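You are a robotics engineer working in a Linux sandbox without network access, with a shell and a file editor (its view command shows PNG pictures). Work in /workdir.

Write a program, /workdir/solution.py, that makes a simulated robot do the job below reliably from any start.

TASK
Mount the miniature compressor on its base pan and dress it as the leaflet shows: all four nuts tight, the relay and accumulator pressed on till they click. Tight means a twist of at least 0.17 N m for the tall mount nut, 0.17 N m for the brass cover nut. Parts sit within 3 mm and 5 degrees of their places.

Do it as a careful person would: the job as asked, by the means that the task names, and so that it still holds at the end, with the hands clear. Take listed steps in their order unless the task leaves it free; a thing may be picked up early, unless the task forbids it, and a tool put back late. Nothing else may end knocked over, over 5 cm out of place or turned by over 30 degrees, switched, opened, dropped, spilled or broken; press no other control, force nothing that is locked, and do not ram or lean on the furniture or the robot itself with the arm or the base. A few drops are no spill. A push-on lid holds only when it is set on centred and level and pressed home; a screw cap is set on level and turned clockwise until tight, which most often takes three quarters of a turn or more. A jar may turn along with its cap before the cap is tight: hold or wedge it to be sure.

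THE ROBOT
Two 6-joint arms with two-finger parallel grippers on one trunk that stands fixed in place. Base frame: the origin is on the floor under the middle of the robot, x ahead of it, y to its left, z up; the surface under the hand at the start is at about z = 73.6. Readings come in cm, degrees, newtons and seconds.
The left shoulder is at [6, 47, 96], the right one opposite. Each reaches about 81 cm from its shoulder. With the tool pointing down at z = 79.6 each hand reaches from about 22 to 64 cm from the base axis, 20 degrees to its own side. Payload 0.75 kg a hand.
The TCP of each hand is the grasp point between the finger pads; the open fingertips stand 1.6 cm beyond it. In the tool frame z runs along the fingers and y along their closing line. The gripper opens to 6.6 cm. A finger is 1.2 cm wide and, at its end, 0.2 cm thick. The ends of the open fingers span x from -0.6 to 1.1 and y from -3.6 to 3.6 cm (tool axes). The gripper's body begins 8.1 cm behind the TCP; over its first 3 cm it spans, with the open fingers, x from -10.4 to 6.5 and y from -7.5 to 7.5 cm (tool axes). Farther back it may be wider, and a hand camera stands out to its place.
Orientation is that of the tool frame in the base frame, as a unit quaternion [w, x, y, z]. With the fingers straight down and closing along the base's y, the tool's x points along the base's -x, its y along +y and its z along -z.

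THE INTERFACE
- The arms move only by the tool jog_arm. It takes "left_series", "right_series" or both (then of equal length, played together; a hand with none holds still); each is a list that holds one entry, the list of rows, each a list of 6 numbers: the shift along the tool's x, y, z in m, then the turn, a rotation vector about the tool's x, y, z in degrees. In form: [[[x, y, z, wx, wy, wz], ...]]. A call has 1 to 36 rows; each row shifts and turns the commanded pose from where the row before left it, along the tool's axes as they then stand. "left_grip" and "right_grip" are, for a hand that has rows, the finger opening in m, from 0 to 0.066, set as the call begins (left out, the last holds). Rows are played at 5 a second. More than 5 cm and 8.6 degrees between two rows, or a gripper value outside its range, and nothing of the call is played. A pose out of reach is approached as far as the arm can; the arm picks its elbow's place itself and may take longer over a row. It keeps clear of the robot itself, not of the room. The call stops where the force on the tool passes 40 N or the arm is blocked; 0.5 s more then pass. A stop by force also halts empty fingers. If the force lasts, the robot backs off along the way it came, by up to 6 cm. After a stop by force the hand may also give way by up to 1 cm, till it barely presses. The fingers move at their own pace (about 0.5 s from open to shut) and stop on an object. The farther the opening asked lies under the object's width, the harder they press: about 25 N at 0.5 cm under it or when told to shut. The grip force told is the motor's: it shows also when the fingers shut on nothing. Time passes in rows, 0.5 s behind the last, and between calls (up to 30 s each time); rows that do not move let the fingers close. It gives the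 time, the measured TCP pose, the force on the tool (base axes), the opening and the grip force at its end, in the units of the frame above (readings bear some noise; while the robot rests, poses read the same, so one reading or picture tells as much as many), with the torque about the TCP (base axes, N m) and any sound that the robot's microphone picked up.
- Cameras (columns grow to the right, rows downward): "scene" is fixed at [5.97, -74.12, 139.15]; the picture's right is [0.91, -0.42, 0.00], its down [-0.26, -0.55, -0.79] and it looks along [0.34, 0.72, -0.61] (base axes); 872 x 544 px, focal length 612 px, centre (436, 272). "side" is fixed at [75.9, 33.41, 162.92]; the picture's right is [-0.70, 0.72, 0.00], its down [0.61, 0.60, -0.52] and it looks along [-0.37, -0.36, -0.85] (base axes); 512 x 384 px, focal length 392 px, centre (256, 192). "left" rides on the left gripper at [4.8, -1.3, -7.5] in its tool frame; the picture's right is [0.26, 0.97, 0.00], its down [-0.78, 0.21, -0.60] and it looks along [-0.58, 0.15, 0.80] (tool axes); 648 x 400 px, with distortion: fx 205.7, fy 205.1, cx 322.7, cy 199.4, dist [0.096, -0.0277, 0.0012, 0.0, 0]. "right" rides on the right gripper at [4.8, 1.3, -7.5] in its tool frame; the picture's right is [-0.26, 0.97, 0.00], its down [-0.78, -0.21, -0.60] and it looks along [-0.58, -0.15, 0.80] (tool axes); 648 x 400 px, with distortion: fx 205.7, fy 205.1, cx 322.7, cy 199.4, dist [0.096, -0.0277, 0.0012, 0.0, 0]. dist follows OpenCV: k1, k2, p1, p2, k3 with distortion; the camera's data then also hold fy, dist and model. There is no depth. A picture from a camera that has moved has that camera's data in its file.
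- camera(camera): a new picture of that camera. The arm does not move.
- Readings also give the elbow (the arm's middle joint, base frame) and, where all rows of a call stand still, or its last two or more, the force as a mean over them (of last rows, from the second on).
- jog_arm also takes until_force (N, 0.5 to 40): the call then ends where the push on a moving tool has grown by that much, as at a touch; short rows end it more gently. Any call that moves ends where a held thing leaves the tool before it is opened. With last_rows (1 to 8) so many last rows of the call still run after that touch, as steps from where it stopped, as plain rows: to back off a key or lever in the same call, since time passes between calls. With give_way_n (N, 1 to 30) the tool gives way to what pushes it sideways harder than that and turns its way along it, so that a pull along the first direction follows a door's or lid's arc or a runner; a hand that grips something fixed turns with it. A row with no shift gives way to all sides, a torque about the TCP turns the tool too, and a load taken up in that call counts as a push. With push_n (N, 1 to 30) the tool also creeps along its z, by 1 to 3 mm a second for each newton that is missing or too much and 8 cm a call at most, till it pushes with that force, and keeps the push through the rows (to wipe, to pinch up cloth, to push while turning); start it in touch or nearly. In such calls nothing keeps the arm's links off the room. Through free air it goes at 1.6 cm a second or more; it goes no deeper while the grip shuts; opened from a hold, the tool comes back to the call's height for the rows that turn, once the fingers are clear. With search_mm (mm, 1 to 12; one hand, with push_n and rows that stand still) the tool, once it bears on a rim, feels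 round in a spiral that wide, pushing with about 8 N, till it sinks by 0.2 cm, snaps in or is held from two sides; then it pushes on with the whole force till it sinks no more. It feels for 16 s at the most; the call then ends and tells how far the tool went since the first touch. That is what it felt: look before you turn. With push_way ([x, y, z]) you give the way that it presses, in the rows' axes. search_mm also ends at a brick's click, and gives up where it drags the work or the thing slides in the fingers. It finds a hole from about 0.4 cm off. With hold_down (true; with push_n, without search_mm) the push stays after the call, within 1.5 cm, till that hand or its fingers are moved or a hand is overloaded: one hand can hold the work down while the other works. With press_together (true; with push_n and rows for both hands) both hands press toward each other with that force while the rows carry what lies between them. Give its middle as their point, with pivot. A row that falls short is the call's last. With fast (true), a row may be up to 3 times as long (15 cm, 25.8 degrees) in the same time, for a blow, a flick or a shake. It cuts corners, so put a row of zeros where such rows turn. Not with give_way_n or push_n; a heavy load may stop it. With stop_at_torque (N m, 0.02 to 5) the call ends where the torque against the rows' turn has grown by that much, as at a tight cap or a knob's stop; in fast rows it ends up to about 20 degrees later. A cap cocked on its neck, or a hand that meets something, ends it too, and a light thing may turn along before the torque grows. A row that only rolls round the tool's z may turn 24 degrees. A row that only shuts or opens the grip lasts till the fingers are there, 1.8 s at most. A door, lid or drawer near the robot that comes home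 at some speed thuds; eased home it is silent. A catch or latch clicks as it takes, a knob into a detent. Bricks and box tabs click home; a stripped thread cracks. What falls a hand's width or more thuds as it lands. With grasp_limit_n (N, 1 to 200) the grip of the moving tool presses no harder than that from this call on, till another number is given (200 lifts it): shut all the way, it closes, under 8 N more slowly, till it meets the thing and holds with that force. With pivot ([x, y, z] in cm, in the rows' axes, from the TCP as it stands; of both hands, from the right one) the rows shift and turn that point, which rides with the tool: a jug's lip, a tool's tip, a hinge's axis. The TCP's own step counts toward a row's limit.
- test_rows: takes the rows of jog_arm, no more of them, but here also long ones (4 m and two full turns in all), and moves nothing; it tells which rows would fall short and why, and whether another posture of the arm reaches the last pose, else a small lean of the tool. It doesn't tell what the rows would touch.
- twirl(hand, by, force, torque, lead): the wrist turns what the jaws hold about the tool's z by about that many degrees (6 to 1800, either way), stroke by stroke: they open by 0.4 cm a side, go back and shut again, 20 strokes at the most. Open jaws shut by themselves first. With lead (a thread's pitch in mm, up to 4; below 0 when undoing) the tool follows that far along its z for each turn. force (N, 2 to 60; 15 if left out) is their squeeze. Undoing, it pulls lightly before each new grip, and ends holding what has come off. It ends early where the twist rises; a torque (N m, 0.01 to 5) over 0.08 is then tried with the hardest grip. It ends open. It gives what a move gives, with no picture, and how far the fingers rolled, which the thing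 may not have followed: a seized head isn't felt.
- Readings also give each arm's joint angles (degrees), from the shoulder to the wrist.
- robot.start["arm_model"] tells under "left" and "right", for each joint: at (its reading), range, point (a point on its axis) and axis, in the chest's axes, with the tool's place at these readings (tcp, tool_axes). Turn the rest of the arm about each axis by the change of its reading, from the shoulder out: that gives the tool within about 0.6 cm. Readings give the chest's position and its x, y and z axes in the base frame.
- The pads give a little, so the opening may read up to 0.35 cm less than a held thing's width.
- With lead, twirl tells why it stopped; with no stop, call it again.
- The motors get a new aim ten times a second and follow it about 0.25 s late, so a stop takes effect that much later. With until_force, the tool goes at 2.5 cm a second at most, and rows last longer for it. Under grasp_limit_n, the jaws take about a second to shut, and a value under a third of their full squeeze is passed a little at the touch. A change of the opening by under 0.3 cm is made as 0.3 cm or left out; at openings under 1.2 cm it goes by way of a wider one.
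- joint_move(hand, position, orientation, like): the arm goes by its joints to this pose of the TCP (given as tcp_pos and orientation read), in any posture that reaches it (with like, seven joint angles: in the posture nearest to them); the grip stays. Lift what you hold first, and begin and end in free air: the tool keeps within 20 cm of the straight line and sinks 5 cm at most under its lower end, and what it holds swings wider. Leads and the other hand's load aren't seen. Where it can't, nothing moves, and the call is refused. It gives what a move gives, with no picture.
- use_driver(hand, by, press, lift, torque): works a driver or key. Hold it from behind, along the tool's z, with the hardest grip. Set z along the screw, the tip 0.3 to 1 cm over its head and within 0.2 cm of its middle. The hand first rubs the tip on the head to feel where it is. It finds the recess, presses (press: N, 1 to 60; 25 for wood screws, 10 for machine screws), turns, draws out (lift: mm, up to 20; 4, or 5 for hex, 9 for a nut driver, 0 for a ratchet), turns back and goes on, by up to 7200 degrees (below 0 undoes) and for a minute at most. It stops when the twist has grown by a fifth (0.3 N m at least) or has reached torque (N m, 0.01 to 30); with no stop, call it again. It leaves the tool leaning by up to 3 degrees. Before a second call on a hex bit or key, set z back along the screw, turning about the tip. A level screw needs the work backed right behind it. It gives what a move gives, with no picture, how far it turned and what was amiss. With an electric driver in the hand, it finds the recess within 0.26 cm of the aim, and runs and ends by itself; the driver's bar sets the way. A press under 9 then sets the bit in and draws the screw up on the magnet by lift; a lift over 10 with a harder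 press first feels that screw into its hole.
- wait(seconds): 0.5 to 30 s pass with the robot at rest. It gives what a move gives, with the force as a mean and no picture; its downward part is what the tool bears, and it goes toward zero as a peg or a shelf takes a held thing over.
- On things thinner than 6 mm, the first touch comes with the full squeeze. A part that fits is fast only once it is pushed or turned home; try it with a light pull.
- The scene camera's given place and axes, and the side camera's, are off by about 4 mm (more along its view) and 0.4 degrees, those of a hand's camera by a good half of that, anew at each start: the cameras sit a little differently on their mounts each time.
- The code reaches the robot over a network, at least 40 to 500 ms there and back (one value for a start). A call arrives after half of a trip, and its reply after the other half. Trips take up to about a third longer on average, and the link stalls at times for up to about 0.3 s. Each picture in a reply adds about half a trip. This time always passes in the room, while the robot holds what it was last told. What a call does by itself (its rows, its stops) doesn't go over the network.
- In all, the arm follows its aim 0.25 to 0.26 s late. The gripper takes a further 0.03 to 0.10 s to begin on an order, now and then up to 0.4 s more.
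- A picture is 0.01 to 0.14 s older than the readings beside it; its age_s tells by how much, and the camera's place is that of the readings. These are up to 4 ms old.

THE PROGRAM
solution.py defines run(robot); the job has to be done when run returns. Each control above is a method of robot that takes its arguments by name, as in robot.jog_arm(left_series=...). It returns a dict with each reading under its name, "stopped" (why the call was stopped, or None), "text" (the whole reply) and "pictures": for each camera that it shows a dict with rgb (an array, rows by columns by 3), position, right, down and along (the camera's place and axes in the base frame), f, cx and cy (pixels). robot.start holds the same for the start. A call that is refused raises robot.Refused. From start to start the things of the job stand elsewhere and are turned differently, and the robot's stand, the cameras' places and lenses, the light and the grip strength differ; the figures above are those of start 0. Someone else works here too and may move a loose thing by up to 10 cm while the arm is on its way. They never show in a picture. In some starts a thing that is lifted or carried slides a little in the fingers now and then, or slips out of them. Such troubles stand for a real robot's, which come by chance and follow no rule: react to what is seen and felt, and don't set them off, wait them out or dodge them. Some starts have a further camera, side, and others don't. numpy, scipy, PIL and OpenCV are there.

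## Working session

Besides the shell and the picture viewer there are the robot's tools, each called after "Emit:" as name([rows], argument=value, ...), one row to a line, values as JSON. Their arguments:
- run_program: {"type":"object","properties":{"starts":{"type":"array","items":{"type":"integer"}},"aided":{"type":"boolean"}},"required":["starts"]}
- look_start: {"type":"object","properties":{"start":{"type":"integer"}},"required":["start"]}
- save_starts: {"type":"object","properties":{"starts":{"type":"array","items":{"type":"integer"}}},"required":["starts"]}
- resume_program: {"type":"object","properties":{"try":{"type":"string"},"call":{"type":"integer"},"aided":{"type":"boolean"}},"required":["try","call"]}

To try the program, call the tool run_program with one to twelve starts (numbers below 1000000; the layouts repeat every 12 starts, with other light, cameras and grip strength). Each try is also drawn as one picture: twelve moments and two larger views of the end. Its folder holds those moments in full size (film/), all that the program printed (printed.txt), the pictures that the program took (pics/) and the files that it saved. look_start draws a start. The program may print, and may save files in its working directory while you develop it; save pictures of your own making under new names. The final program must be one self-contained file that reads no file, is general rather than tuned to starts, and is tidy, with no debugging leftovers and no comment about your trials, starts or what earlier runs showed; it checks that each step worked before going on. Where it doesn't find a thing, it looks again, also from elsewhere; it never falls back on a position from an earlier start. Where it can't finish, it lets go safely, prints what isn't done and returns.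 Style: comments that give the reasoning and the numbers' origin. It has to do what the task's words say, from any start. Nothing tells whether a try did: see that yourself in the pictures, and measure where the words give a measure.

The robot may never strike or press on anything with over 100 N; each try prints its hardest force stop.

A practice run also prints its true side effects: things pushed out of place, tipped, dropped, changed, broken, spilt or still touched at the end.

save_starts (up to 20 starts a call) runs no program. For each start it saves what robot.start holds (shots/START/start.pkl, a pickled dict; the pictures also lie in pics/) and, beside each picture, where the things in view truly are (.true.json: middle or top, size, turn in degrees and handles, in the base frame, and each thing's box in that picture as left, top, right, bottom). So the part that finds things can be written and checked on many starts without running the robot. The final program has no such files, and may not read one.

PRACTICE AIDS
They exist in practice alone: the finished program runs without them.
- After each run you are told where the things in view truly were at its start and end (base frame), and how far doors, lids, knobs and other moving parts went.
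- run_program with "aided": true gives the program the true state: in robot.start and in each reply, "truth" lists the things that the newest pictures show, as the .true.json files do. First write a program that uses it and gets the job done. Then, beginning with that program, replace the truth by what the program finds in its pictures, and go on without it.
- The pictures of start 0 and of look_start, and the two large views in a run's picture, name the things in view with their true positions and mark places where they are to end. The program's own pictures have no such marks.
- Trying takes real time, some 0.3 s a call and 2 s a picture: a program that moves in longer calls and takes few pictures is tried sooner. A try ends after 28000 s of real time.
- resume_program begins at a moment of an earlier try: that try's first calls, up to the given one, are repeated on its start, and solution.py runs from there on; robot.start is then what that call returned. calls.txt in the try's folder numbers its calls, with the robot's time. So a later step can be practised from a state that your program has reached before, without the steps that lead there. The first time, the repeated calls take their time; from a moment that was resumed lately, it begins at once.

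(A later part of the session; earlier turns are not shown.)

Emit:
run_program(starts=[60,61,62,63,64,65,66,67,68,69,70,71], aided=true)

```text
start 60: the program ran to its end; ended at 4635 s after 1900 calls; force stops 0; side effects: none; picture: runs/038_start60/film.png
truly, at the start (base frame, cm): miniature compressor middle [51.0, -28.6, 81.7], turned -88.0 degrees; black rubber mount middle [30.2, 25.6, 76.8], turned -34.0 degrees; red rubber bush middle [43.9, 14.4, 76.7], turned 11.0 degrees; black rubber mount middle [58.2, 29.5, 76.8], turned -3.0 degrees; red rubber bush middle [49.7, 14.7, 76.7], turned 34.0 degrees; black rubber mount middle [52.4, 26.2, 76.8], turned -98.0 degrees; red rubber bush middle [30.9, 3.9, 76.7], turned -71.0 degrees; overload protector middle [42.5, -41.7, 75.8], turned -10.0 degrees; round terminal cover middle [32.5, -15.8, 77.4], turned -72.0 degrees; tall mount nut middle [36.7, 18.5, 77.2], turned -179.0 degrees; tall mount nut middle [41.9, 33.1, 76.3], turned 16.0 degrees; tall mount nut middle [60.8, 22.0, 76.2], turned -89.0 degrees; suction accumulator middle [34.0, -39.7, 77.5], turned 59.0 degrees; blue start relay middle [58.1, 14.9, 76.9], turned -127.0 degrees; brass cover nut middle [29.5, -26.8, 76.1], turned 106.0 degrees; base pan middle [49.0, -2.6, 78.8], turned -88.0 degrees
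truly, at the end (base frame, cm): miniature compressor middle [44.1, -8.3, 84.7], turned -93.0 degrees; black rubber mount middle [39.5, -1.9, 78.0], turned -157.0 degrees; red rubber bush middle [39.4, -1.9, 80.0], turned -14.0 degrees; black rubber mount middle [38.9, -14.4, 78.0], turned 12.0 degrees; red rubber bush middle [38.9, -14.4, 80.0], turned -46.0 degrees; black rubber mount middle [50.0, -8.6, 78.0], turned -153.0 degrees; red rubber bush middle [50.0, -8.6, 80.0], turned -75.0 degrees; overload protector middle [42.7, -9.8, 87.7], turned 25.0 degrees; round terminal cover middle [42.9, -8.3, 88.2], turned -78.0 degrees; tall mount nut middle [38.9, -14.4, 82.1], turned -161.0 degrees; tall mount nut middle [39.4, -1.9, 82.1], turned 124.0 degrees; tall mount nut middle [50.0, -8.6, 82.1], turned 25.0 degrees; suction accumulator middle [37.6, -8.1, 85.4], turned 123.0 degrees; blue start relay middle [42.9, -6.8, 87.7], turned -154.0 degrees; brass cover nut middle [42.8, -8.3, 90.5], turned -55.0 degrees; folded work shirt middle [49.6, -61.5, 77.9], turned -87.0 degrees
DONE 1898 4623.3 209.434379476

start 61: the program ran to its end; ended at 1041 s after 487 calls; force stops 0; side effects: none; picture: runs/038_start61/film.png
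truly, at the start (base frame, cm): miniature compressor middle [66.5, -24.5, 81.2], turned -79.0 degrees; black rubber mount middle [56.8, 25.2, 76.3], turned -173.0 degrees; red rubber bush middle [39.7, 26.7, 76.2], turned 148.0 degrees; black rubber mount middle [57.5, 16.5, 76.3], turned 96.0 degrees; red rubber bush middle [48.1, 33.0, 76.2], turned -131.0 degrees; black rubber mount middle [63.8, 18.4, 76.3], turned -166.0 degrees; red rubber bush middle [65.3, 24.5, 76.2], turned 41.0 degrees; overload protector middle [43.1, -25.0, 75.5], turned 82.0 degrees; round terminal cover middle [50.4, -35.8, 76.9], turned 159.0 degrees; tall mount nut middle [53.4, 35.7, 75.8], turned -14.0 degrees; tall mount nut middle [64.1, 32.9, 76.7], turned -28.0 degrees; tall mount nut middle [49.4, 20.8, 76.7], turned 90.0 degrees; suction accumulator middle [44.8, -7.0, 77.0], turned 0.0 degrees; blue start relay middle [36.8, 16.2, 75.5], turned 117.0 degrees; brass cover nut middle [41.8, -15.6, 75.3], turned -165.0 degrees; base pan middle [60.3, 0.8, 78.3], turned -79.0 degrees
truly, at the end (base frame, cm): miniature compressor middle [59.5, -22.8, 81.2], turned -69.0 degrees; black rubber mount middle [46.7, -14.9, 77.5], turned 169.0 degrees; red rubber bush middle [39.6, 26.6, 76.2], turned 148.0 degrees; black rubber mount middle [56.1, -6.8, 77.5], turned 26.0 degrees; red rubber bush middle [47.9, 32.9, 76.2], turned -131.0 degrees; black rubber mount middle [44.4, -2.8, 77.5], turned 148.0 degrees; red rubber bush middle [65.1, 24.4, 76.2], turned 41.0 degrees; overload protector middle [43.1, -25.0, 75.5], turned 82.0 degrees; round terminal cover middle [50.3, -35.9, 76.9], turned 159.0 degrees; tall mount nut middle [53.4, 35.7, 75.8], turned -14.0 degrees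; tall mount nut middle [63.9, 32.9, 76.7], turned -28.0 degrees; tall mount nut middle [49.3, 20.7, 76.7], turned 90.0 degrees; suction accumulator middle [69.0, -32.9, 77.0], turned -34.0 degrees; blue start relay middle [36.8, 16.2, 75.5], turned 117.0 degrees; brass cover nut middle [49.7, -28.9, 76.2], turned 167.0 degrees; short return bend middle [61.8, 54.2, 77.2], turned -79.0 degrees
GAVE UP 5 the compressor stands too far out to be lifted

start 62: the program ran to its end; ended at 4350 s after 1786 calls; force stops 0; side effects: none; picture: runs/038_start62/film.png
truly, at the start (base frame, cm): miniature compressor middle [60.1, -33.5, 80.6], turned 107.0 degrees; black rubber mount middle [36.3, 8.8, 75.3], turned 174.0 degrees; red rubber bush middle [36.6, 25.6, 75.6], turned -62.0 degrees; black rubber mount middle [58.8, 18.5, 75.7], turned -67.0 degrees; red rubber bush middle [50.3, 20.4, 75.6], turned 87.0 degrees; black rubber mount middle [47.7, 12.0, 75.7], turned 124.0 degrees; red rubber bush middle [43.4, 9.2, 75.6], turned 20.0 degrees; overload protector middle [38.9, -32.0, 74.9], turned -85.0 degrees; round terminal cover middle [47.5, -37.5, 76.3], turned 97.0 degrees; tall mount nut middle [65.1, 30.5, 75.2], turned 3.0 degrees; tall mount nut middle [52.7, 12.2, 76.1], turned -56.0 degrees; tall mount nut middle [59.7, 10.8, 76.1], turned 105.0 degrees; suction accumulator middle [45.0, -31.4, 76.4], turned 88.0 degrees; blue start relay middle [45.0, 32.9, 74.9], turned -18.0 degrees; brass cover nut middle [45.6, -19.9, 75.6], turned 38.0 degrees; beige kit board middle [54.1, -8.1, 75.0], turned -83.0 degrees
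truly, at the end (base frame, cm): miniature compressor middle [47.3, -14.6, 83.6], turned -86.0 degrees; black rubber mount middle [53.3, -14.3, 76.9], turned -163.0 degrees; red rubber bush middle [42.9, -21.3, 78.9], turned -51.0 degrees; black rubber mount middle [43.0, -21.3, 76.9], turned -174.0 degrees; red rubber bush middle [42.0, -8.9, 78.9], turned 140.0 degrees; black rubber mount middle [41.9, -8.9, 76.9], turned 64.0 degrees; red rubber bush middle [53.2, -14.2, 78.9], turned -70.0 degrees; overload protector middle [46.1, -16.2, 86.6], turned -33.0 degrees; round terminal cover middle [46.0, -14.8, 87.1], turned -161.0 degrees; tall mount nut middle [53.3, -14.2, 81.0], turned 3.0 degrees; tall mount nut middle [43.0, -21.3, 81.0], turned 18.0 degrees; tall mount nut middle [42.0, -8.9, 81.0], turned 160.0 degrees; suction accumulator middle [40.8, -15.1, 84.3], turned 89.0 degrees; blue start relay middle [45.9, -13.3, 86.6], turned 146.0 degrees; brass cover nut middle [46.0, -14.7, 89.4], turned -169.0 degrees; short return bend middle [62.3, 54.6, 76.6], turned -83.0 degrees
DONE 1784 4339.6 117.747156689

start 63: the program ran to its end; ended at 3556 s after 1685 calls; force stops 0; side effects: none; picture: runs/038_start63/film.png
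truly, at the start (base frame, cm): miniature compressor middle [69.2, -36.8, 81.3], turned -81.0 degrees; black rubber mount middle [39.2, 6.7, 76.3], turned 12.0 degrees; red rubber bush middle [64.9, 20.8, 75.8], turned -120.0 degrees; black rubber mount middle [64.3, 28.8, 75.9], turned 26.0 degrees; red rubber bush middle [56.4, 29.8, 75.7], turned 6.0 degrees; black rubber mount middle [50.5, 23.6, 76.3], turned -147.0 degrees; red rubber bush middle [50.0, 15.8, 76.2], turned -161.0 degrees; overload protector middle [55.9, -43.2, 76.4], turned 159.0 degrees; round terminal cover middle [38.6, -22.2, 76.7], turned 119.0 degrees; tall mount nut middle [36.3, 11.6, 76.7], turned 79.0 degrees; tall mount nut middle [38.5, 25.8, 76.7], turned -38.0 degrees; tall mount nut middle [43.2, 14.0, 76.7], turned 173.0 degrees; suction accumulator middle [42.7, -50.6, 76.1], turned -86.0 degrees; blue start relay middle [33.1, 23.1, 75.6], turned -38.0 degrees; brass cover nut middle [38.1, -29.0, 75.3], turned -77.0 degrees; base pan middle [56.5, -6.4, 78.3], turned -84.0 degrees
truly, at the end (base frame, cm): miniature compressor middle [46.8, -12.8, 84.3], turned -85.0 degrees; black rubber mount middle [52.6, -12.4, 77.5], turned -15.0 degrees; red rubber bush middle [41.3, -7.1, 79.5], turned 128.0 degrees; black rubber mount middle [42.3, -19.6, 77.5], turned -157.0 degrees; red rubber bush middle [42.3, -19.6, 79.5], turned -70.0 degrees; black rubber mount middle [41.3, -7.2, 77.5], turned -160.0 degrees; red rubber bush middle [52.6, -12.4, 79.5], turned 146.0 degrees; overload protector middle [45.5, -14.4, 87.2], turned -121.0 degrees; round terminal cover middle [45.5, -12.9, 87.7], turned 150.0 degrees; tall mount nut middle [42.4, -19.6, 81.6], turned 142.0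 degrees; tall mount nut middle [52.6, -12.4, 81.6], turned 30.0 degrees; tall mount nut middle [41.3, -7.1, 81.6], turned -46.0 degrees; suction accumulator middle [40.3, -13.4, 85.0], turned -51.0 degrees; blue start relay middle [45.4, -11.5, 87.3], turned -74.0 degrees; brass cover nut middle [45.5, -12.9, 90.0], turned 96.0 degrees; short return bend middle [61.2, 54.3, 77.3], turned -84.0 degrees
DONE 1683 3545.8 127.185547319

start 64: the program ran to its end; ended at 3121 s after 1574 calls; force stops 0; side effects: none; picture: runs/038_start64/film.png
truly, at the start (base frame, cm): miniature compressor middle [46.7, -39.8, 80.4], turned -103.0 degrees; black rubber mount middle [35.5, 2.9, 75.2], turned 4.0 degrees; red rubber bush middle [38.8, 11.8, 75.4], turned 148.0 degrees; black rubber mount middle [58.1, 2.1, 75.5], turned -6.0 degrees; red rubber bush middle [44.4, 21.7, 75.4], turned -146.0 degrees; black rubber mount middle [58.3, 18.2, 75.5], turned -54.0 degrees; red rubber bush middle [62.4, 6.8, 75.4], turned -81.0 degrees; overload protector middle [33.0, -34.7, 75.6], turned -167.0 degrees; round terminal cover middle [25.2, -37.5, 75.8], turned -169.0 degrees; tall mount nut middle [51.1, 10.4, 75.9], turned -115.0 degrees; tall mount nut middle [64.4, 17.6, 75.9], turned -81.0 degrees; tall mount nut middle [39.2, -4.5, 75.9], turned 156.0 degrees; suction accumulator middle [28.5, -22.9, 75.8], turned 165.0 degrees; blue start relay middle [42.6, 16.9, 75.7], turned -129.0 degrees; brass cover nut middle [37.2, -36.1, 75.4], turned 166.0 degrees; base pan middle [51.4, -14.2, 77.5], turned -103.0 degrees
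truly, at the end (base frame, cm): miniature compressor middle [50.2, -17.0, 83.4], turned -106.0 degrees; black rubber mount middle [47.1, -9.6, 76.7], turned -136.0 degrees; red rubber bush middle [47.2, -9.6, 78.7], turned 43.0 degrees; black rubber mount middle [55.8, -18.5, 76.7], turned -1.0 degrees; red rubber bush middle [43.8, -21.6, 78.7], turned -178.0 degrees; black rubber mount middle [43.7, -21.6, 76.7], turned -144.0 degrees; red rubber bush middle [55.8, -18.5, 78.7], turned -119.0 degrees; overload protector middle [48.6, -18.0, 86.4], turned -117.0 degrees; round terminal cover middle [49.0, -16.6, 86.9], turned 171.0 degrees; tall mount nut middle [43.8, -21.6, 80.8], turned 16.0 degrees; tall mount nut middle [55.8, -18.5, 80.8], turned 44.0 degrees; tall mount nut middle [47.1, -9.6, 80.8], turned -53.0 degrees; suction accumulator middle [43.9, -15.2, 84.1], turned 108.0 degrees; blue start relay middle [49.3, -15.2, 86.5], turned -147.0 degrees; brass cover nut middle [48.9, -16.6, 89.2], turned -26.0 degrees; folded work shirt middle [36.7, -71.3, 76.7], turned -102.0 degrees
DONE 1572 3110.9 118.551737465

start 65: the program ran to its end; ended at 3916 s after 1724 calls; force stops 0; side effects: none; picture: runs/038_start65/film.png
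truly, at the start (base frame, cm): miniature compressor middle [64.3, -24.2, 80.2], turned -79.0 degrees; black rubber mount middle [37.0, 32.9, 74.9], turned -130.0 degrees; red rubber bush middle [55.6, 36.7, 74.7], turned -99.0 degrees; black rubber mount middle [58.9, 20.2, 75.2], turned 125.0 degrees; red rubber bush middle [43.8, 29.1, 75.1], turned 154.0 degrees; black rubber mount middle [47.2, 35.6, 74.8], turned -65.0 degrees; red rubber bush middle [43.6, 11.9, 75.1], turned -89.0 degrees; overload protector middle [52.1, -18.9, 75.3], turned -135.0 degrees; round terminal cover middle [46.1, -12.9, 75.8], turned -82.0 degrees; tall mount nut middle [44.4, 22.7, 75.6], turned -106.0 degrees; tall mount nut middle [59.1, 31.4, 75.6], turned -172.0 degrees; tall mount nut middle [34.4, 26.2, 75.6], turned 155.0 degrees; suction accumulator middle [50.4, -38.1, 75.9], turned 84.0 degrees; blue start relay middle [37.4, 10.3, 75.4], turned 153.0 degrees; brass cover nut middle [38.1, -1.5, 74.6], turned 99.0 degrees; base pan middle [58.0, 1.1, 77.2], turned -79.0 degrees
truly, at the end (base frame, cm): miniature compressor middle [44.3, 10.1, 83.1], turned -83.0 degrees; black rubber mount middle [38.5, 15.7, 76.4], turned 50.0 degrees; red rubber bush middle [40.2, 3.4, 78.4], turned -172.0 degrees; black rubber mount middle [50.1, 10.9, 76.4], turned 80.0 degrees; red rubber bush middle [50.0, 11.0, 78.4], turned -155.0 degrees; black rubber mount middle [40.2, 3.3, 76.4], turned 144.0 degrees; round terminal cover middle [43.0, 10.0, 86.6], turned -95.0 degrees; tall mount nut middle [38.5, 15.7, 80.5], turned 15.0 degrees; tall mount nut middle [40.2, 3.4, 80.5], turned -76.0 degrees; tall mount nut middle [50.1, 11.0, 80.5], turned -78.0 degrees; suction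 accumulator middle [37.8, 9.3, 83.8], turned -164.0 degrees; blue start relay middle [42.8, 11.4, 86.2], turned 117.0 degrees; brass cover nut middle [43.0, 9.9, 88.9], turned -147.0 degrees; short return bend middle [59.2, 54.5, 76.2], turned -79.0 degrees; short return bend middle [57.7, 62.0, 76.2], turned -79.0 degrees
DONE 1723 3909.6 135.747413906

start 66: the program ran to its end; ended at 3530 s after 1504 calls; force stops 0; side effects: none; picture: runs/038_start66/film.png
truly, at the start (base frame, cm): miniature compressor middle [49.3, -35.7, 80.5], turned -94.0 degrees; black rubber mount middle [32.8, 26.3, 75.2], turned -141.0 degrees; red rubber bush middle [48.6, 26.6, 74.9], turned 175.0 degrees; black rubber mount middle [32.3, 20.5, 75.2], turned 32.0 degrees; red rubber bush middle [38.2, 20.5, 75.5], turned 135.0 degrees; black rubber mount middle [55.9, 6.9, 75.6], turned 140.0 degrees; red rubber bush middle [54.4, 19.1, 75.5], turned 150.0 degrees; overload protector middle [45.6, -23.9, 75.7], turned -148.0 degrees; round terminal cover middle [27.9, -39.4, 75.9], turned -97.0 degrees; tall mount nut middle [64.5, 14.3, 75.0], turned 87.0 degrees; tall mount nut middle [61.7, 19.6, 76.0], turned 70.0 degrees; tall mount nut middle [34.9, 14.1, 76.0], turned 126.0 degrees; suction accumulator middle [34.3, -24.9, 76.3], turned 68.0 degrees; blue start relay middle [38.6, -3.6, 75.7], turned -3.0 degrees; brass cover nut middle [38.6, -35.3, 75.5], turned -24.0 degrees; beige kit board middle [45.9, -10.9, 74.9], turned -94.0 degrees
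truly, at the end (base frame, cm): miniature compressor middle [47.9, -12.7, 83.5], turned -104.0 degrees; black rubber mount middle [41.6, -17.6, 76.8], turned 27.0 degrees; red rubber bush middle [41.6, -17.6, 78.8], turned 60.0 degrees; black rubber mount middle [44.6, -5.5, 76.8], turned -148.0 degrees; red rubber bush middle [44.6, -5.5, 78.8], turned 172.0 degrees; black rubber mount middle [53.5, -14.1, 76.8], turned 114.0 degrees; red rubber bush middle [53.5, -14.1, 78.8], turned 71.0 degrees; overload protector middle [46.3, -13.8, 86.5], turned -128.0 degrees; round terminal cover middle [46.7, -12.4, 87.0], turned -122.0 degrees; tall mount nut middle [44.5, -5.5, 80.9], turned -66.0 degrees; tall mount nut middle [53.5, -14.1, 80.9], turned 180.0 degrees; tall mount nut middle [41.6, -17.6, 80.9], turned -107.0 degrees; suction accumulator middle [41.6, -11.2, 84.2], turned 77.0 degrees; brass cover nut middle [46.6, -12.4, 89.3], turned -177.0 degrees; folded work shirt middle [44.4, -68.3, 76.7], turned -93.0 degrees; folded work shirt middle [46.2, -67.9, 74.7], turned -96.0 degrees
DONE 1502 3519.3 117.466229748

start 67: the program ran to its end; ended at 2791 s after 1384 calls; force stops 0; side effects: none; picture: runs/038_start67/film.png
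truly, at the start (base frame, cm): miniature compressor middle [41.6, -39.4, 81.3], turned -96.0 degrees; black rubber mount middle [42.7, 4.0, 76.4], turned 0.0 degrees; red rubber bush middle [50.5, 14.3, 76.3], turned -109.0 degrees; black rubber mount middle [48.6, 23.5, 76.0], turned -47.0 degrees; red rubber bush middle [43.5, 19.0, 76.3], turned 150.0 degrees; black rubber mount middle [35.4, 6.5, 76.1], turned -133.0 degrees; red rubber bush middle [56.0, 2.6, 76.3], turned -103.0 degrees; overload protector middle [22.6, -36.1, 75.6], turned 17.0 degrees; round terminal cover middle [22.8, -44.9, 76.6], turned 163.0 degrees; tall mount nut middle [59.7, 16.0, 76.8], turned -11.0 degrees; tall mount nut middle [40.4, 13.8, 76.8], turned -144.0 degrees; tall mount nut middle [67.7, 13.5, 76.8], turned -30.0 degrees; suction accumulator middle [26.8, -16.0, 76.2], turned 177.0 degrees; blue start relay middle [47.8, 5.7, 76.5], turned 105.0 degrees; brass cover nut middle [31.4, -7.6, 75.4], turned 174.0 degrees; beige kit board middle [46.1, -14.2, 75.7], turned -104.0 degrees
truly, at the end (base frame, cm): miniature compressor middle [50.1, -15.3, 84.3], turned -104.0 degrees; black rubber mount middle [55.9, -16.7, 77.6], turned -61.0 degrees; red rubber bush middle [47.0, -8.0, 79.6], turned 144.0 degrees; black rubber mount middle [43.9, -20.0, 77.6], turned 142.0 degrees; red rubber bush middle [43.9, -20.1, 79.6], turned 119.0 degrees; black rubber mount middle [46.9, -7.9, 77.6], turned 131.0 degrees; red rubber bush middle [55.9, -16.7, 79.6], turned 158.0 degrees; overload protector middle [48.4, -16.4, 87.3], turned -85.0 degrees; round terminal cover middle [48.8, -15.0, 87.8], turned -95.0 degrees; tall mount nut middle [47.0, -8.0, 81.7], turned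 104.0 degrees; tall mount nut middle [43.9, -20.0, 81.7], turned -26.0 degrees; tall mount nut middle [55.9, -16.7, 81.7], turned -6.0 degrees; suction accumulator middle [43.8, -13.7, 85.0], turned -106.0 degrees; blue start relay middle [49.2, -13.5, 87.3], turned 85.0 degrees; brass cover nut middle [48.8, -15.0, 90.1], turned 1.0 degrees; folded work shirt middle [34.7, -70.5, 77.5], turned -103.0 degrees
DONE 1382 2781.5 111.319277811

start 68: the program ran to its end; ended at 1401 s after 560 calls; force stops 0; side effects: none; picture: runs/038_start68/film.png
truly, at the start (base frame, cm): miniature compressor middle [58.5, -30.3, 81.5], turned -97.0 degrees; black rubber mount middle [76.2, 28.9, 76.1], turned 42.0 degrees; red rubber bush middle [64.4, 15.7, 76.4], turned 105.0 degrees; black rubber mount middle [51.8, 20.2, 76.5], turned -113.0 degrees; red rubber bush middle [69.5, 14.1, 76.4], turned 56.0 degrees; black rubber mount middle [46.9, 27.5, 76.5], turned -89.0 degrees; red rubber bush middle [45.5, 8.6, 76.4], turned -4.0 degrees; overload protector middle [47.3, -32.2, 76.6], turned -101.0 degrees; round terminal cover middle [37.4, -34.6, 77.0], turned 18.0 degrees; tall mount nut middle [60.4, 31.7, 76.0], turned 100.0 degrees; tall mount nut middle [73.1, 19.9, 76.9], turned -174.0 degrees; tall mount nut middle [62.9, 23.0, 76.9], turned 154.0 degrees; suction accumulator middle [45.8, -2.6, 77.2], turned 64.0 degrees; blue start relay middle [42.0, 21.6, 75.8], turned -103.0 degrees; brass cover nut middle [39.3, -10.3, 75.9], turned 86.0 degrees; beige kit board middle [56.2, -5.3, 75.9], turned -97.0 degrees
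truly, at the end (base frame, cm): miniature compressor middle [58.4, -30.3, 81.5], turned -97.0 degrees; black rubber mount middle [76.2, 28.8, 76.1], turned 43.0 degrees; red rubber bush middle [64.3, 15.7, 76.4], turned 105.0 degrees; black rubber mount middle [56.0, -11.5, 77.7], turned -157.0 degrees; red rubber bush middle [69.4, 14.0, 76.4], turned 56.0 degrees; black rubber mount middle [46.1, -4.0, 77.7], turned 152.0 degrees; red rubber bush middle [45.3, 8.5, 76.4], turned -4.0 degrees; overload protector middle [47.2, -32.3, 76.6], turned -101.0 degrees; round terminal cover middle [37.3, -34.7, 77.0], turned 18.0 degrees; tall mount nut middle [60.4, 31.7, 76.0], turned 100.0 degrees; tall mount nut middle [72.9, 19.9, 76.9], turned -174.0 degrees; tall mount nut middle [62.7, 22.9, 76.9], turned 154.0 degrees; suction accumulator middle [47.0, -26.4, 77.3], turned 128.0 degrees; blue start relay middle [42.0, 21.6, 75.8], turned -103.0 degrees; brass cover nut middle [44.8, -37.3, 76.4], turned 129.0 degrees; folded work shirt middle [52.0, -62.7, 77.7], turned -96.0 degrees
GAVE UP 4 the fingers cannot get at the rubber mount

start 69: the program ran to its end; ended at 3487 s after 1606 calls; force stops 0; side effects: none; picture: runs/038_start69/film.png
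truly, at the start (base frame, cm): miniature compressor middle [50.7, -22.5, 81.2], turned 97.0 degrees; black rubber mount middle [28.0, 20.8, 76.3], turned 111.0 degrees; red rubber bush middle [30.7, 14.3, 76.2], turned 41.0 degrees; black rubber mount middle [24.0, 36.5, 76.1], turned 179.0 degrees; red rubber bush middle [47.0, 37.1, 76.2], turned 11.0 degrees; black rubber mount middle [29.5, 32.9, 76.3], turned -90.0 degrees; red rubber bush middle [44.6, 28.8, 76.2], turned -155.0 degrees; overload protector middle [39.1, -14.2, 76.4], turned -145.0 degrees; round terminal cover middle [38.5, -29.9, 76.9], turned -161.0 degrees; tall mount nut middle [51.8, 32.3, 76.7], turned 178.0 degrees; tall mount nut middle [52.6, 20.7, 76.7], turned 29.0 degrees; tall mount nut middle [49.9, 26.8, 76.7], turned 9.0 degrees; suction accumulator middle [33.0, -20.5, 77.0], turned 85.0 degrees; blue start relay middle [34.6, 18.0, 76.5], turned 139.0 degrees; brass cover nut middle [29.8, -0.6, 76.2], turned -137.0 degrees; beige kit board middle [43.2, 2.3, 75.7], turned -82.0 degrees
truly, at the end (base frame, cm): miniature compressor middle [38.8, -3.9, 84.2], turned -86.0 degrees; black rubber mount middle [44.7, -3.3, 77.5], turned -161.0 degrees; red rubber bush middle [44.8, -3.4, 79.5], turned 121.0 degrees; black rubber mount middle [34.4, -10.4, 77.5], turned -11.0 degrees; red rubber bush middle [34.4, -10.4, 79.5], turned -97.0 degrees; black rubber mount middle [33.5, 2.0, 77.5], turned 161.0 degrees; red rubber bush middle [33.5, 2.0, 79.5], turned 142.0 degrees; overload protector middle [37.6, -5.4, 87.2], turned -89.0 degrees; round terminal cover middle [37.6, -3.9, 87.7], turned -133.0 degrees; tall mount nut middle [44.7, -3.4, 81.6], turned 165.0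 degrees; tall mount nut middle [34.5, -10.4, 81.6], turned -161.0 degrees; tall mount nut middle [33.5, 2.0, 81.6], turned 115.0 degrees; suction accumulator middle [32.4, -4.4, 84.9], turned 112.0 degrees; blue start relay middle [37.4, -2.5, 87.3], turned 67.0 degrees; brass cover nut middle [37.5, -4.0, 90.0], turned 164.0 degrees; short return bend middle [50.8, 57.7, 77.3], turned -82.0 degrees
DONE 1604 3475.6 117.575461411

start 70: the program ran to its end; ended at 3341 s after 1709 calls; force stops 0; side effects: none; picture: runs/038_start70/film.png
truly, at the start (base frame, cm): miniature compressor middle [47.7, -27.0, 80.9], turned 173.0 degrees; black rubber mount middle [34.6, 5.5, 76.0], turned -178.0 degrees; red rubber bush middle [55.4, 14.5, 75.9], turned 13.0 degrees; black rubber mount middle [35.6, 16.7, 75.6], turned 38.0 degrees; red rubber bush middle [42.2, 32.7, 75.0], turned -19.0 degrees; black rubber mount middle [49.0, 31.0, 75.6], turned 20.0 degrees; red rubber bush middle [37.6, 27.5, 75.0], turned 85.0 degrees; overload protector middle [36.6, -8.1, 76.1], turned -8.0 degrees; round terminal cover middle [28.5, -28.4, 76.6], turned 54.0 degrees; tall mount nut middle [67.4, 22.8, 76.4], turned 72.0 degrees; tall mount nut middle [63.2, 26.8, 76.4], turned 84.0 degrees; tall mount nut middle [47.8, 20.6, 76.4], turned 31.0 degrees; suction accumulator middle [33.6, -16.7, 76.7], turned 44.0 degrees; blue start relay middle [42.9, 16.0, 76.1], turned 67.0 degrees; brass cover nut middle [29.3, -7.2, 75.0], turned -143.0 degrees; beige kit board middle [46.6, -6.4, 75.3], turned -102.0 degrees
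truly, at the end (base frame, cm): miniature compressor middle [47.7, -10.4, 83.9], turned -105.0 degrees; black rubber mount middle [53.3, -12.0, 77.2], turned 150.0 degrees; red rubber bush middle [53.3, -12.0, 79.2], turned 1.0 degrees; black rubber mount middle [44.5, -3.1, 77.2], turned 120.0 degrees; red rubber bush middle [41.3, -15.2, 79.2], turned -6.0 degrees; black rubber mount middle [41.3, -15.2, 77.2], turned -28.0 degrees; red rubber bush middle [44.5, -3.1, 79.2], turned -172.0 degrees; round terminal cover middle [46.5, -10.0, 87.4], turned 143.0 degrees; tall mount nut middle [44.5, -3.2, 81.3], turned 138.0 degrees; tall mount nut middle [53.3, -12.0, 81.3], turned -158.0 degrees; tall mount nut middle [41.2, -15.2, 81.3], turned 138.0 degrees; suction accumulator middle [41.4, -8.7, 84.6], turned -166.0 degrees; blue start relay middle [46.8, -8.6, 86.9], turned 93.0 degrees; brass cover nut middle [46.4, -10.1, 89.7], turned 6.0 degrees; folded work shirt middle [37.6, -63.2, 77.1], turned -101.0 degrees; folded work shirt middle [39.4, -63.0, 75.1], turned -103.0 degrees
DONE 1707 3331.7 158.019684006

start 71: the program ran to its end; ended at 4686 s after 2250 calls; force stops 0; side effects: none; picture: runs/038_start71/film.png
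truly, at the start (base frame, cm): miniature compressor middle [70.0, -27.9, 80.3], turned 6.0 degrees; black rubber mount middle [46.0, 15.2, 75.4], turned -9.0 degrees; red rubber bush middle [53.4, 21.9, 75.3], turned 70.0 degrees; black rubber mount middle [57.5, 37.3, 75.1], turned 27.0 degrees; red rubber bush middle [57.3, 31.5, 75.3], turned -77.0 degrees; black rubber mount middle [64.5, 39.4, 75.0], turned -153.0 degrees; red rubber bush middle [64.8, 28.9, 75.3], turned 31.0 degrees; overload protector middle [46.5, -5.9, 75.5], turned 122.0 degrees; round terminal cover middle [51.3, -33.0, 75.7], turned 29.0 degrees; tall mount nut middle [38.6, 15.0, 74.8], turned -75.0 degrees; tall mount nut middle [69.2, 35.8, 74.8], turned 102.0 degrees; tall mount nut middle [65.1, 21.5, 75.8], turned -175.0 degrees; suction accumulator middle [51.1, -21.8, 76.1], turned -45.0 degrees; blue start relay middle [56.0, 27.3, 75.5], turned 25.0 degrees; brass cover nut middle [51.2, -14.5, 75.3], turned 167.0 degrees; blue coil sensor middle [49.8, 88.1, 76.1], turned 104.0 degrees
truly, at the end (base frame, cm): miniature compressor middle [46.9, 14.1, 83.3], turned -101.0 degrees; black rubber mount middle [52.5, 13.0, 76.6], turned -154.0 degrees; red rubber bush middle [40.8, 9.0, 78.6], turned 15.0 degrees; black rubber mount middle [43.2, 21.2, 76.6], turned -176.0 degrees; red rubber bush middle [52.6, 13.0, 78.6], turned -28.0 degrees; black rubber mount middle [40.8, 8.9, 76.6], turned 80.0 degrees; red rubber bush middle [43.2, 21.2, 78.6], turned -39.0 degrees; overload protector middle [45.3, 12.9, 86.3], turned 125.0 degrees; round terminal cover middle [45.7, 14.3, 86.8], turned -22.0 degrees; tall mount nut middle [40.8, 9.0, 80.7], turned 64.0 degrees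; tall mount nut middle [43.2, 21.2, 80.7], turned -79.0 degrees; tall mount nut middle [52.6, 13.0, 80.7], turned -94.0 degrees; suction accumulator middle [40.5, 15.3, 84.0], turned -112.0 degrees; blue start relay middle [45.9, 15.8, 86.3], turned -32.0 degrees; brass cover nut middle [45.6, 14.3, 89.1], turned -74.0 degrees; short return bend middle [61.9, 55.8, 76.3], turned -76.0 degrees
DONE 2249 4681.2 244.050999442
```

```bash
cd /workdir; cat sm tw; ./sm 038; ./tw 038
```

```text
#!/bin/bash
# sm RUN: troubles per start
for d in /workdir/runs/$1_start*; do echo "== $(basename $d) $(grep -c MOUNTED $d/log.txt) mounted, $(grep -c WATCHDOG $d/log.txt) wd, $(grep -c '^LEG' $d/log.txt) legs"; /workdir/lg $(basename $d) | awk '/^# /{n=$2} /TROUBLE|trouble over|REFUSED|stuck|confirm|Error/{print n, $0} /^# .*(passed its limit|blocked|thud|crack|out of reach)/{print}' | cut -c1-${W:-200}; done
#!/usr/bin/env python3
import sys,glob,re
for f in sorted(glob.glob(f'/workdir/runs/{sys.argv[1]}_start*/log.txt')):
    t=[];s=0;turned=0;p=[]
    for l in open(f):
        w=l.replace('[',' ').replace(']',' ').split()
        if not w: continue
        if w[0]=='twist': t.append(round(100*float(w[-1])))
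        if w[0]=='stroke': s+=1; t+=['|']*bool(t)
        if w[0]=='turned': turned+=1
        if w[0]=='press': p.append(w[1]+('!' if w[-1]=='True' else ''))
        if w[0]=='MOUNTED':
            if 'nut' in l: print(f.split('/')[3][9:],w[1],'starts',turned,'strokes',s,*t[-22:])
            elif p: print('      ',w[1],*p)
            t=[];s=0;turned=0;p=[]
== 038_start60 16 mounted, 10 wd, 29 legs
604  trouble over the seat the rubber mount has left its seat
606 TROUBLE the rubber mount has left its seat 
1304  trouble over the seat the tall nut does not take the thread
1305 TROUBLE the tall nut does not take the thread 
1595  stuck [0.12 0.11 0.61] [-0.9 0.2 13.7] TRUE [42.8, -9.7, 88.2] y25 t1
1653  stuck [ 0.16 -0.14 0.68] [ 2.6 -4.3 7.6] TRUE [43.0, -6.8, 88.4] y-153 t1
1672  confirm [ 0.05 -0.13 0.36] 7.92 0.57 68.11 snap203
== 038_start61 3 mounted, 2 wd, 17 legs
443 TROUBLE the compressor stands too far out to be lifted 
451 TROUBLE the compressor stands too far out to be lifted 
459 TROUBLE the compressor stands too far out to be lifted 
468 TROUBLE the compressor stands too far out to be lifted 
476 TROUBLE the compressor stands too far out to be lifted 
484 TROUBLE the compressor stands too far out to be lifted 
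== 038_start62 15 mounted, 8 wd, 35 legs
1370  stuck [ 0.23 -0.08 1.06] [-2.4 -3.9 8. ] TRUE [41.0, -15.3, 85.3] y89 t1
1385  stuck [0.09 0.13 1.05] [-4.1 -2.2 8.9] TRUE [40.9, -15.2, 85.2] y88 t3
1402  stuck [0.09 0.03 1.04] [-5.5 -6.1 6.9] TRUE [40.9, -15.2, 85.3] y87 t2
1466  stuck [0.11 0.18 0.79] [-1.6 -0.7 6.4] TRUE [46.2, -16.0, 87.2] y-33 t0
1484  stuck [0.04 0.06 0.7 ] [-1.2 -2. 7.9] TRUE [46.1, -16.1, 87.1] y-33 t0
1594  stuck [0.06 0.24 0.74] [-0.5 -0.3 6.8] TRUE [45.9, -13.0, 87.3] y146 t1
1613  confirm [-0.02 0.01 0.34] 1.05 0.54 53.55 snap185
== 038_start63 15 mounted, 4 wd, 31 legs
419  stuck [0.34 0.12 2.61] [-3. -2. 1.4] TRUE [45.8, -12.9, 86.6] y-86 t1
1350  stuck [0.14 0.19 1.07] [-4.6 -5.8 13.3] TRUE [40.4, -13.1, 85.9] y-51 t1
1420  stuck [-0.09 -0.02 0.55] [0.9 0.3 6.2] TRUE [45.5, -14.4, 87.7] y-121 t0
1516  confirm [ 0. -0.02 0.37] 0.54 0.54 54.16 snap173
== 038_start64 15 mounted, 4 wd, 27 legs
1211  stuck [ 0.12 -0.08 0.65] [-0.2 -0.1 7.6] TRUE [48.7, -18.1, 86.9] y-117 t0
1386 TROUBLE the brass nut is not in the fingers 
== 038_start65 15 mounted, 6 wd, 42 legs
1329  stuck [-0. 0.05 0.9 ] [-1.8 -1.8 6.9] TRUE [37.9, 9.3, 84.6] y-165 t1
1452  stuck [0.06 0.08 0.64] [ 2. -2.6 5.7] TRUE [43.3, 8.5, 86.6] y165 t1
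1558  stuck [0.03 0.08 0.62] [ 0.6 0.4 10.1] TRUE [43.0, 10.0, 87.3] y-95 t1
== 038_start66 15 mounted, 4 wd, 30 legs
1288  stuck [0.05 0.07 0.47] [ 1. -1.5 10.2] TRUE [46.3, -13.8, 86.9] y-127 t1
1392  stuck [0.1 0.04 0.63] [0.5 0.5 9.4] TRUE [46.7, -12.3, 87.6] y-122 t0
== 038_start67 15 mounted, 6 wd, 23 legs
1041  stuck [ 0.1 -0. 0.83] [-2.1 -0.9 8.2] TRUE [43.9, -13.6, 85.8] y-105 t1
1116  stuck [-0.03 -0.01 0.47] [2.3 0.2 6.1] TRUE [48.4, -16.4, 87.6] y-85 t0
1260  stuck [0.11 0.08 0.63] [-0.6 1.5 10.3] TRUE [48.9, -14.9, 88.4] y-97 t1
== 038_start68 2 mounted, 9 wd, 9 legs
517 TROUBLE the fingers cannot get at the rubber mount 
525 TROUBLE the fingers cannot get at the rubber mount 
533 TROUBLE the fingers cannot get at the rubber mount 
541 TROUBLE the fingers cannot get at the rubber mount 
549 TROUBLE the fingers cannot get at the rubber mount 
558 TROUBLE the fingers cannot get at the rubber mount 
== 038_start69 15 mounted, 5 wd, 27 legs
# 141 j l 34 369.10 [14.16, 36.65, 92.03] F [2.2, -2.2, 0.0] w 6.60 0.10 left hand out of reach, approached as far as the arm can: row 31 (row 31: the arm would meet the robot's body; short by 0.5 cm 
143 TROUBLE the left hand was stopped on its way 
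1267  stuck [ 0.05 -0.05 0.87] [-3.7 -7. 9. ] TRUE [32.4, -4.3, 85.7] y113 t0
1313  stuck [0.03 0.12 0.46] [0.7 0. 8.2] TRUE [37.7, -5.4, 87.7] y-89 t0
== 038_start70 15 mounted, 12 wd, 34 legs
750  trouble over the seat the tall nut has slid in the fingers
750 TROUBLE the tall nut has slid in the fingers 
1316  stuck [0.06 0.1 0.92] [-6.4 -9. 9.3] TRUE [41.5, -8.6, 85.4] y-167 t0
1380  stuck [-0.01 0. 0.38] [2.5 1.7 5.5] TRUE [46.0, -11.5, 87.2] y-7 t0
1463  stuck [0.12 0.06 0.7 ] [-1.6 -1.1 8. ] TRUE [47.0, -8.6, 87.6] y93 t0
1529  stuck [0.09 0.12 0.56] [-0.1 0.5 7.3] TRUE [46.5, -10.0, 88.0] y143 t0
1576  trouble over the seat the brass nut does not take the thread
1577 TROUBLE the brass nut does not take the thread 
== 038_start71 15 mounted, 6 wd, 65 legs
60 tall starts 1 strokes 7 17 14 10 8 11 16 17 20 21 26 28 25 29 30 28
60 tall starts 1 strokes 7 11 5 -4 8 12 17 20 15 21 18 22 24 24 27 34 36
60 tall starts 2 strokes 8 12 13 15 18 25 23 26 29 27 30 25 30 32
       accumulator 10 14 18 15 20 24!
       protector 10 14 18
       relay 10 14 18 15 20 24!
60 brass starts 2 strokes 7 20 21 23 24 27 29 32
62 tall starts 1 strokes 7 11 15 15 17 21 25 25 28 33
62 tall starts 1 strokes 7 12 12 14 17 22 19 30 27 22 18
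62 tall starts 1 strokes 8 19 13 9 1 7 15 18 18 18 23 23 25 23 24 23 26 -3 0 | 28 32 35
       accumulator 10 14 18 15 20 24!
       protector 10 14 18
       relay 10 14 18 15 20 24!
62 brass starts 1 strokes 7 18 22 18 18 11 8 10 4 16 18 25 24 28 30 25 34
63 tall starts 1 strokes 7 17 19 19 23 25 24 27 29 29 28
63 tall starts 1 strokes 7 12 18 22 21 25 23 15 10 6 13 0 7 14 15 27 29 30
63 tall starts 1 strokes 7 13 13 17 15 17 13 15 7 8 4 2 6 15 21 25 24 28 28 36
       accumulator 10 14 18 15 20 24!
       protector 10 14 18
       relay 10 14 18 15 20 24 28!
63 brass starts 2 strokes 7 18 18 22 29 29 24 20 16
64 tall starts 1 strokes 7 12 13 17 16 23 25 24 27 29 30
64 tall starts 1 strokes 7 15 13 5 5 14 12 13 18 16 17 24 24 26 22 28 30 27 24 16
64 tall starts 1 strokes 7 16 20 27 27 30 30
       accumulator 10 14 18 15 20 24 28!
       protector 10 14 18
       relay 10 14 18 15 20 24!
64 brass starts 3 strokes 7 14 13 11 4 7 9 15 19 22 25 23 32 32
65 tall starts 1 strokes 7 0 10 9 20 15 18 21 24 27 30 30
65 tall starts 1 strokes 7 19 18 9 4 9 11 17 16 21 19 23 24 27 23 32 30 32
65 tall starts 1 strokes 7 20 20 23 24 25 29 23 19 19 13
       accumulator 10 14 18 15 20 24!
       protector 10 14 18
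       relay 10 14 18 15 20 24 28!
65 brass starts 2 strokes 7 14 16 22 25 27 30 26 23 23 23 20 15
66 tall starts 1 strokes 7 7 9 11 7 16 14 20 23 24 25 28 30 33
66 tall starts 1 strokes 7 10 13 18 16 16 22 25 29 24 28 30 32
66 tall starts 1 strokes 7 11 14 14 13 -1 10 10 15 14 19 22 22 23 26 25 22 29 24 34
       accumulator 10 14 18 15 20 24 28!
       protector 10 14 18
       relay 10 14 18 15 20 24 28!
66 brass starts 2 strokes 7 18 24 23 26 26 21 19 21 16
67 tall starts 1 strokes 7 13 5 7 13 11 13 14 20 21 23 23 30 25 32
67 tall starts 1 strokes 7 1 6 12 15 15 16 16 16 21 25 25 26 29 28 34
67 tall starts 1 strokes 8 16 17 20 19 16 10 12 9 9 7 1 11 15 21 25 26 37
       accumulator 10 14 18 15 20 24 28!
       protector 10 14 18
       relay 10 14 18 15 20 24!
67 brass starts 2 strokes 7 11 18 15 19 15 11 9 10 7 5 7 19 21 20 24 29 28 33
69 tall starts 1 strokes 7 12 15 18 23 18 20 12 13 7 7 7 15 26 17 23 28 32 28
69 tall starts 1 strokes 7 20 20 20 14 10 7 11 12 20 21 26 24 24 31 30 21 30 24 24 24 20 13
69 tall starts 1 strokes 7 10 9 10 17 18 14 10 1 8 10 16 20 17 25 21 27 24 30 35
       accumulator 10 14 18!
       protector 10 14 18
       relay 10 14 18 15 20 24 28!
69 brass starts 2 strokes 7 21 21 24 25 28 31 33
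70 tall starts 1 strokes 7 10 7 9 8 12 17 21 23 26 29 27 29 31
70 tall starts 1 strokes 7 15 11 9 8 8 14 18 15 19 18 16 21 22 25 29 26 22 26 26 26 6
70 tall starts 1 strokes 8 4 5 0 3 2 4 3 | | 20 18 26 23 27 27 25 26 27 23 25 25 12
       accumulator 10 14 18 15 20!
       protector 10 14 18
       relay 10 14 18 15 20 24 28!
70 brass starts 3 strokes 7 18 17 21 17 10 10 11 2 8 12 16 20 23 26 27 31 23 27 23 23 21 18
71 tall starts 1 strokes 7 10 15 17 19 20 25 30 25 33
71 tall starts 1 strokes 7 10 17 19 20 20 22 24 27 30 32
71 tall starts 1 strokes 8 13 11 10 4 7 10 20 18 22 23 26 26 29 30 34
       accumulator 10 14 18 15 20 24!
       protector 10 14 18
       relay 10 14 18 15 20 24 28!
71 brass starts 2 strokes 7 15 14 23 23 25 18 21 16 13 9 8 4 7 11 20 25 25 30 30
```

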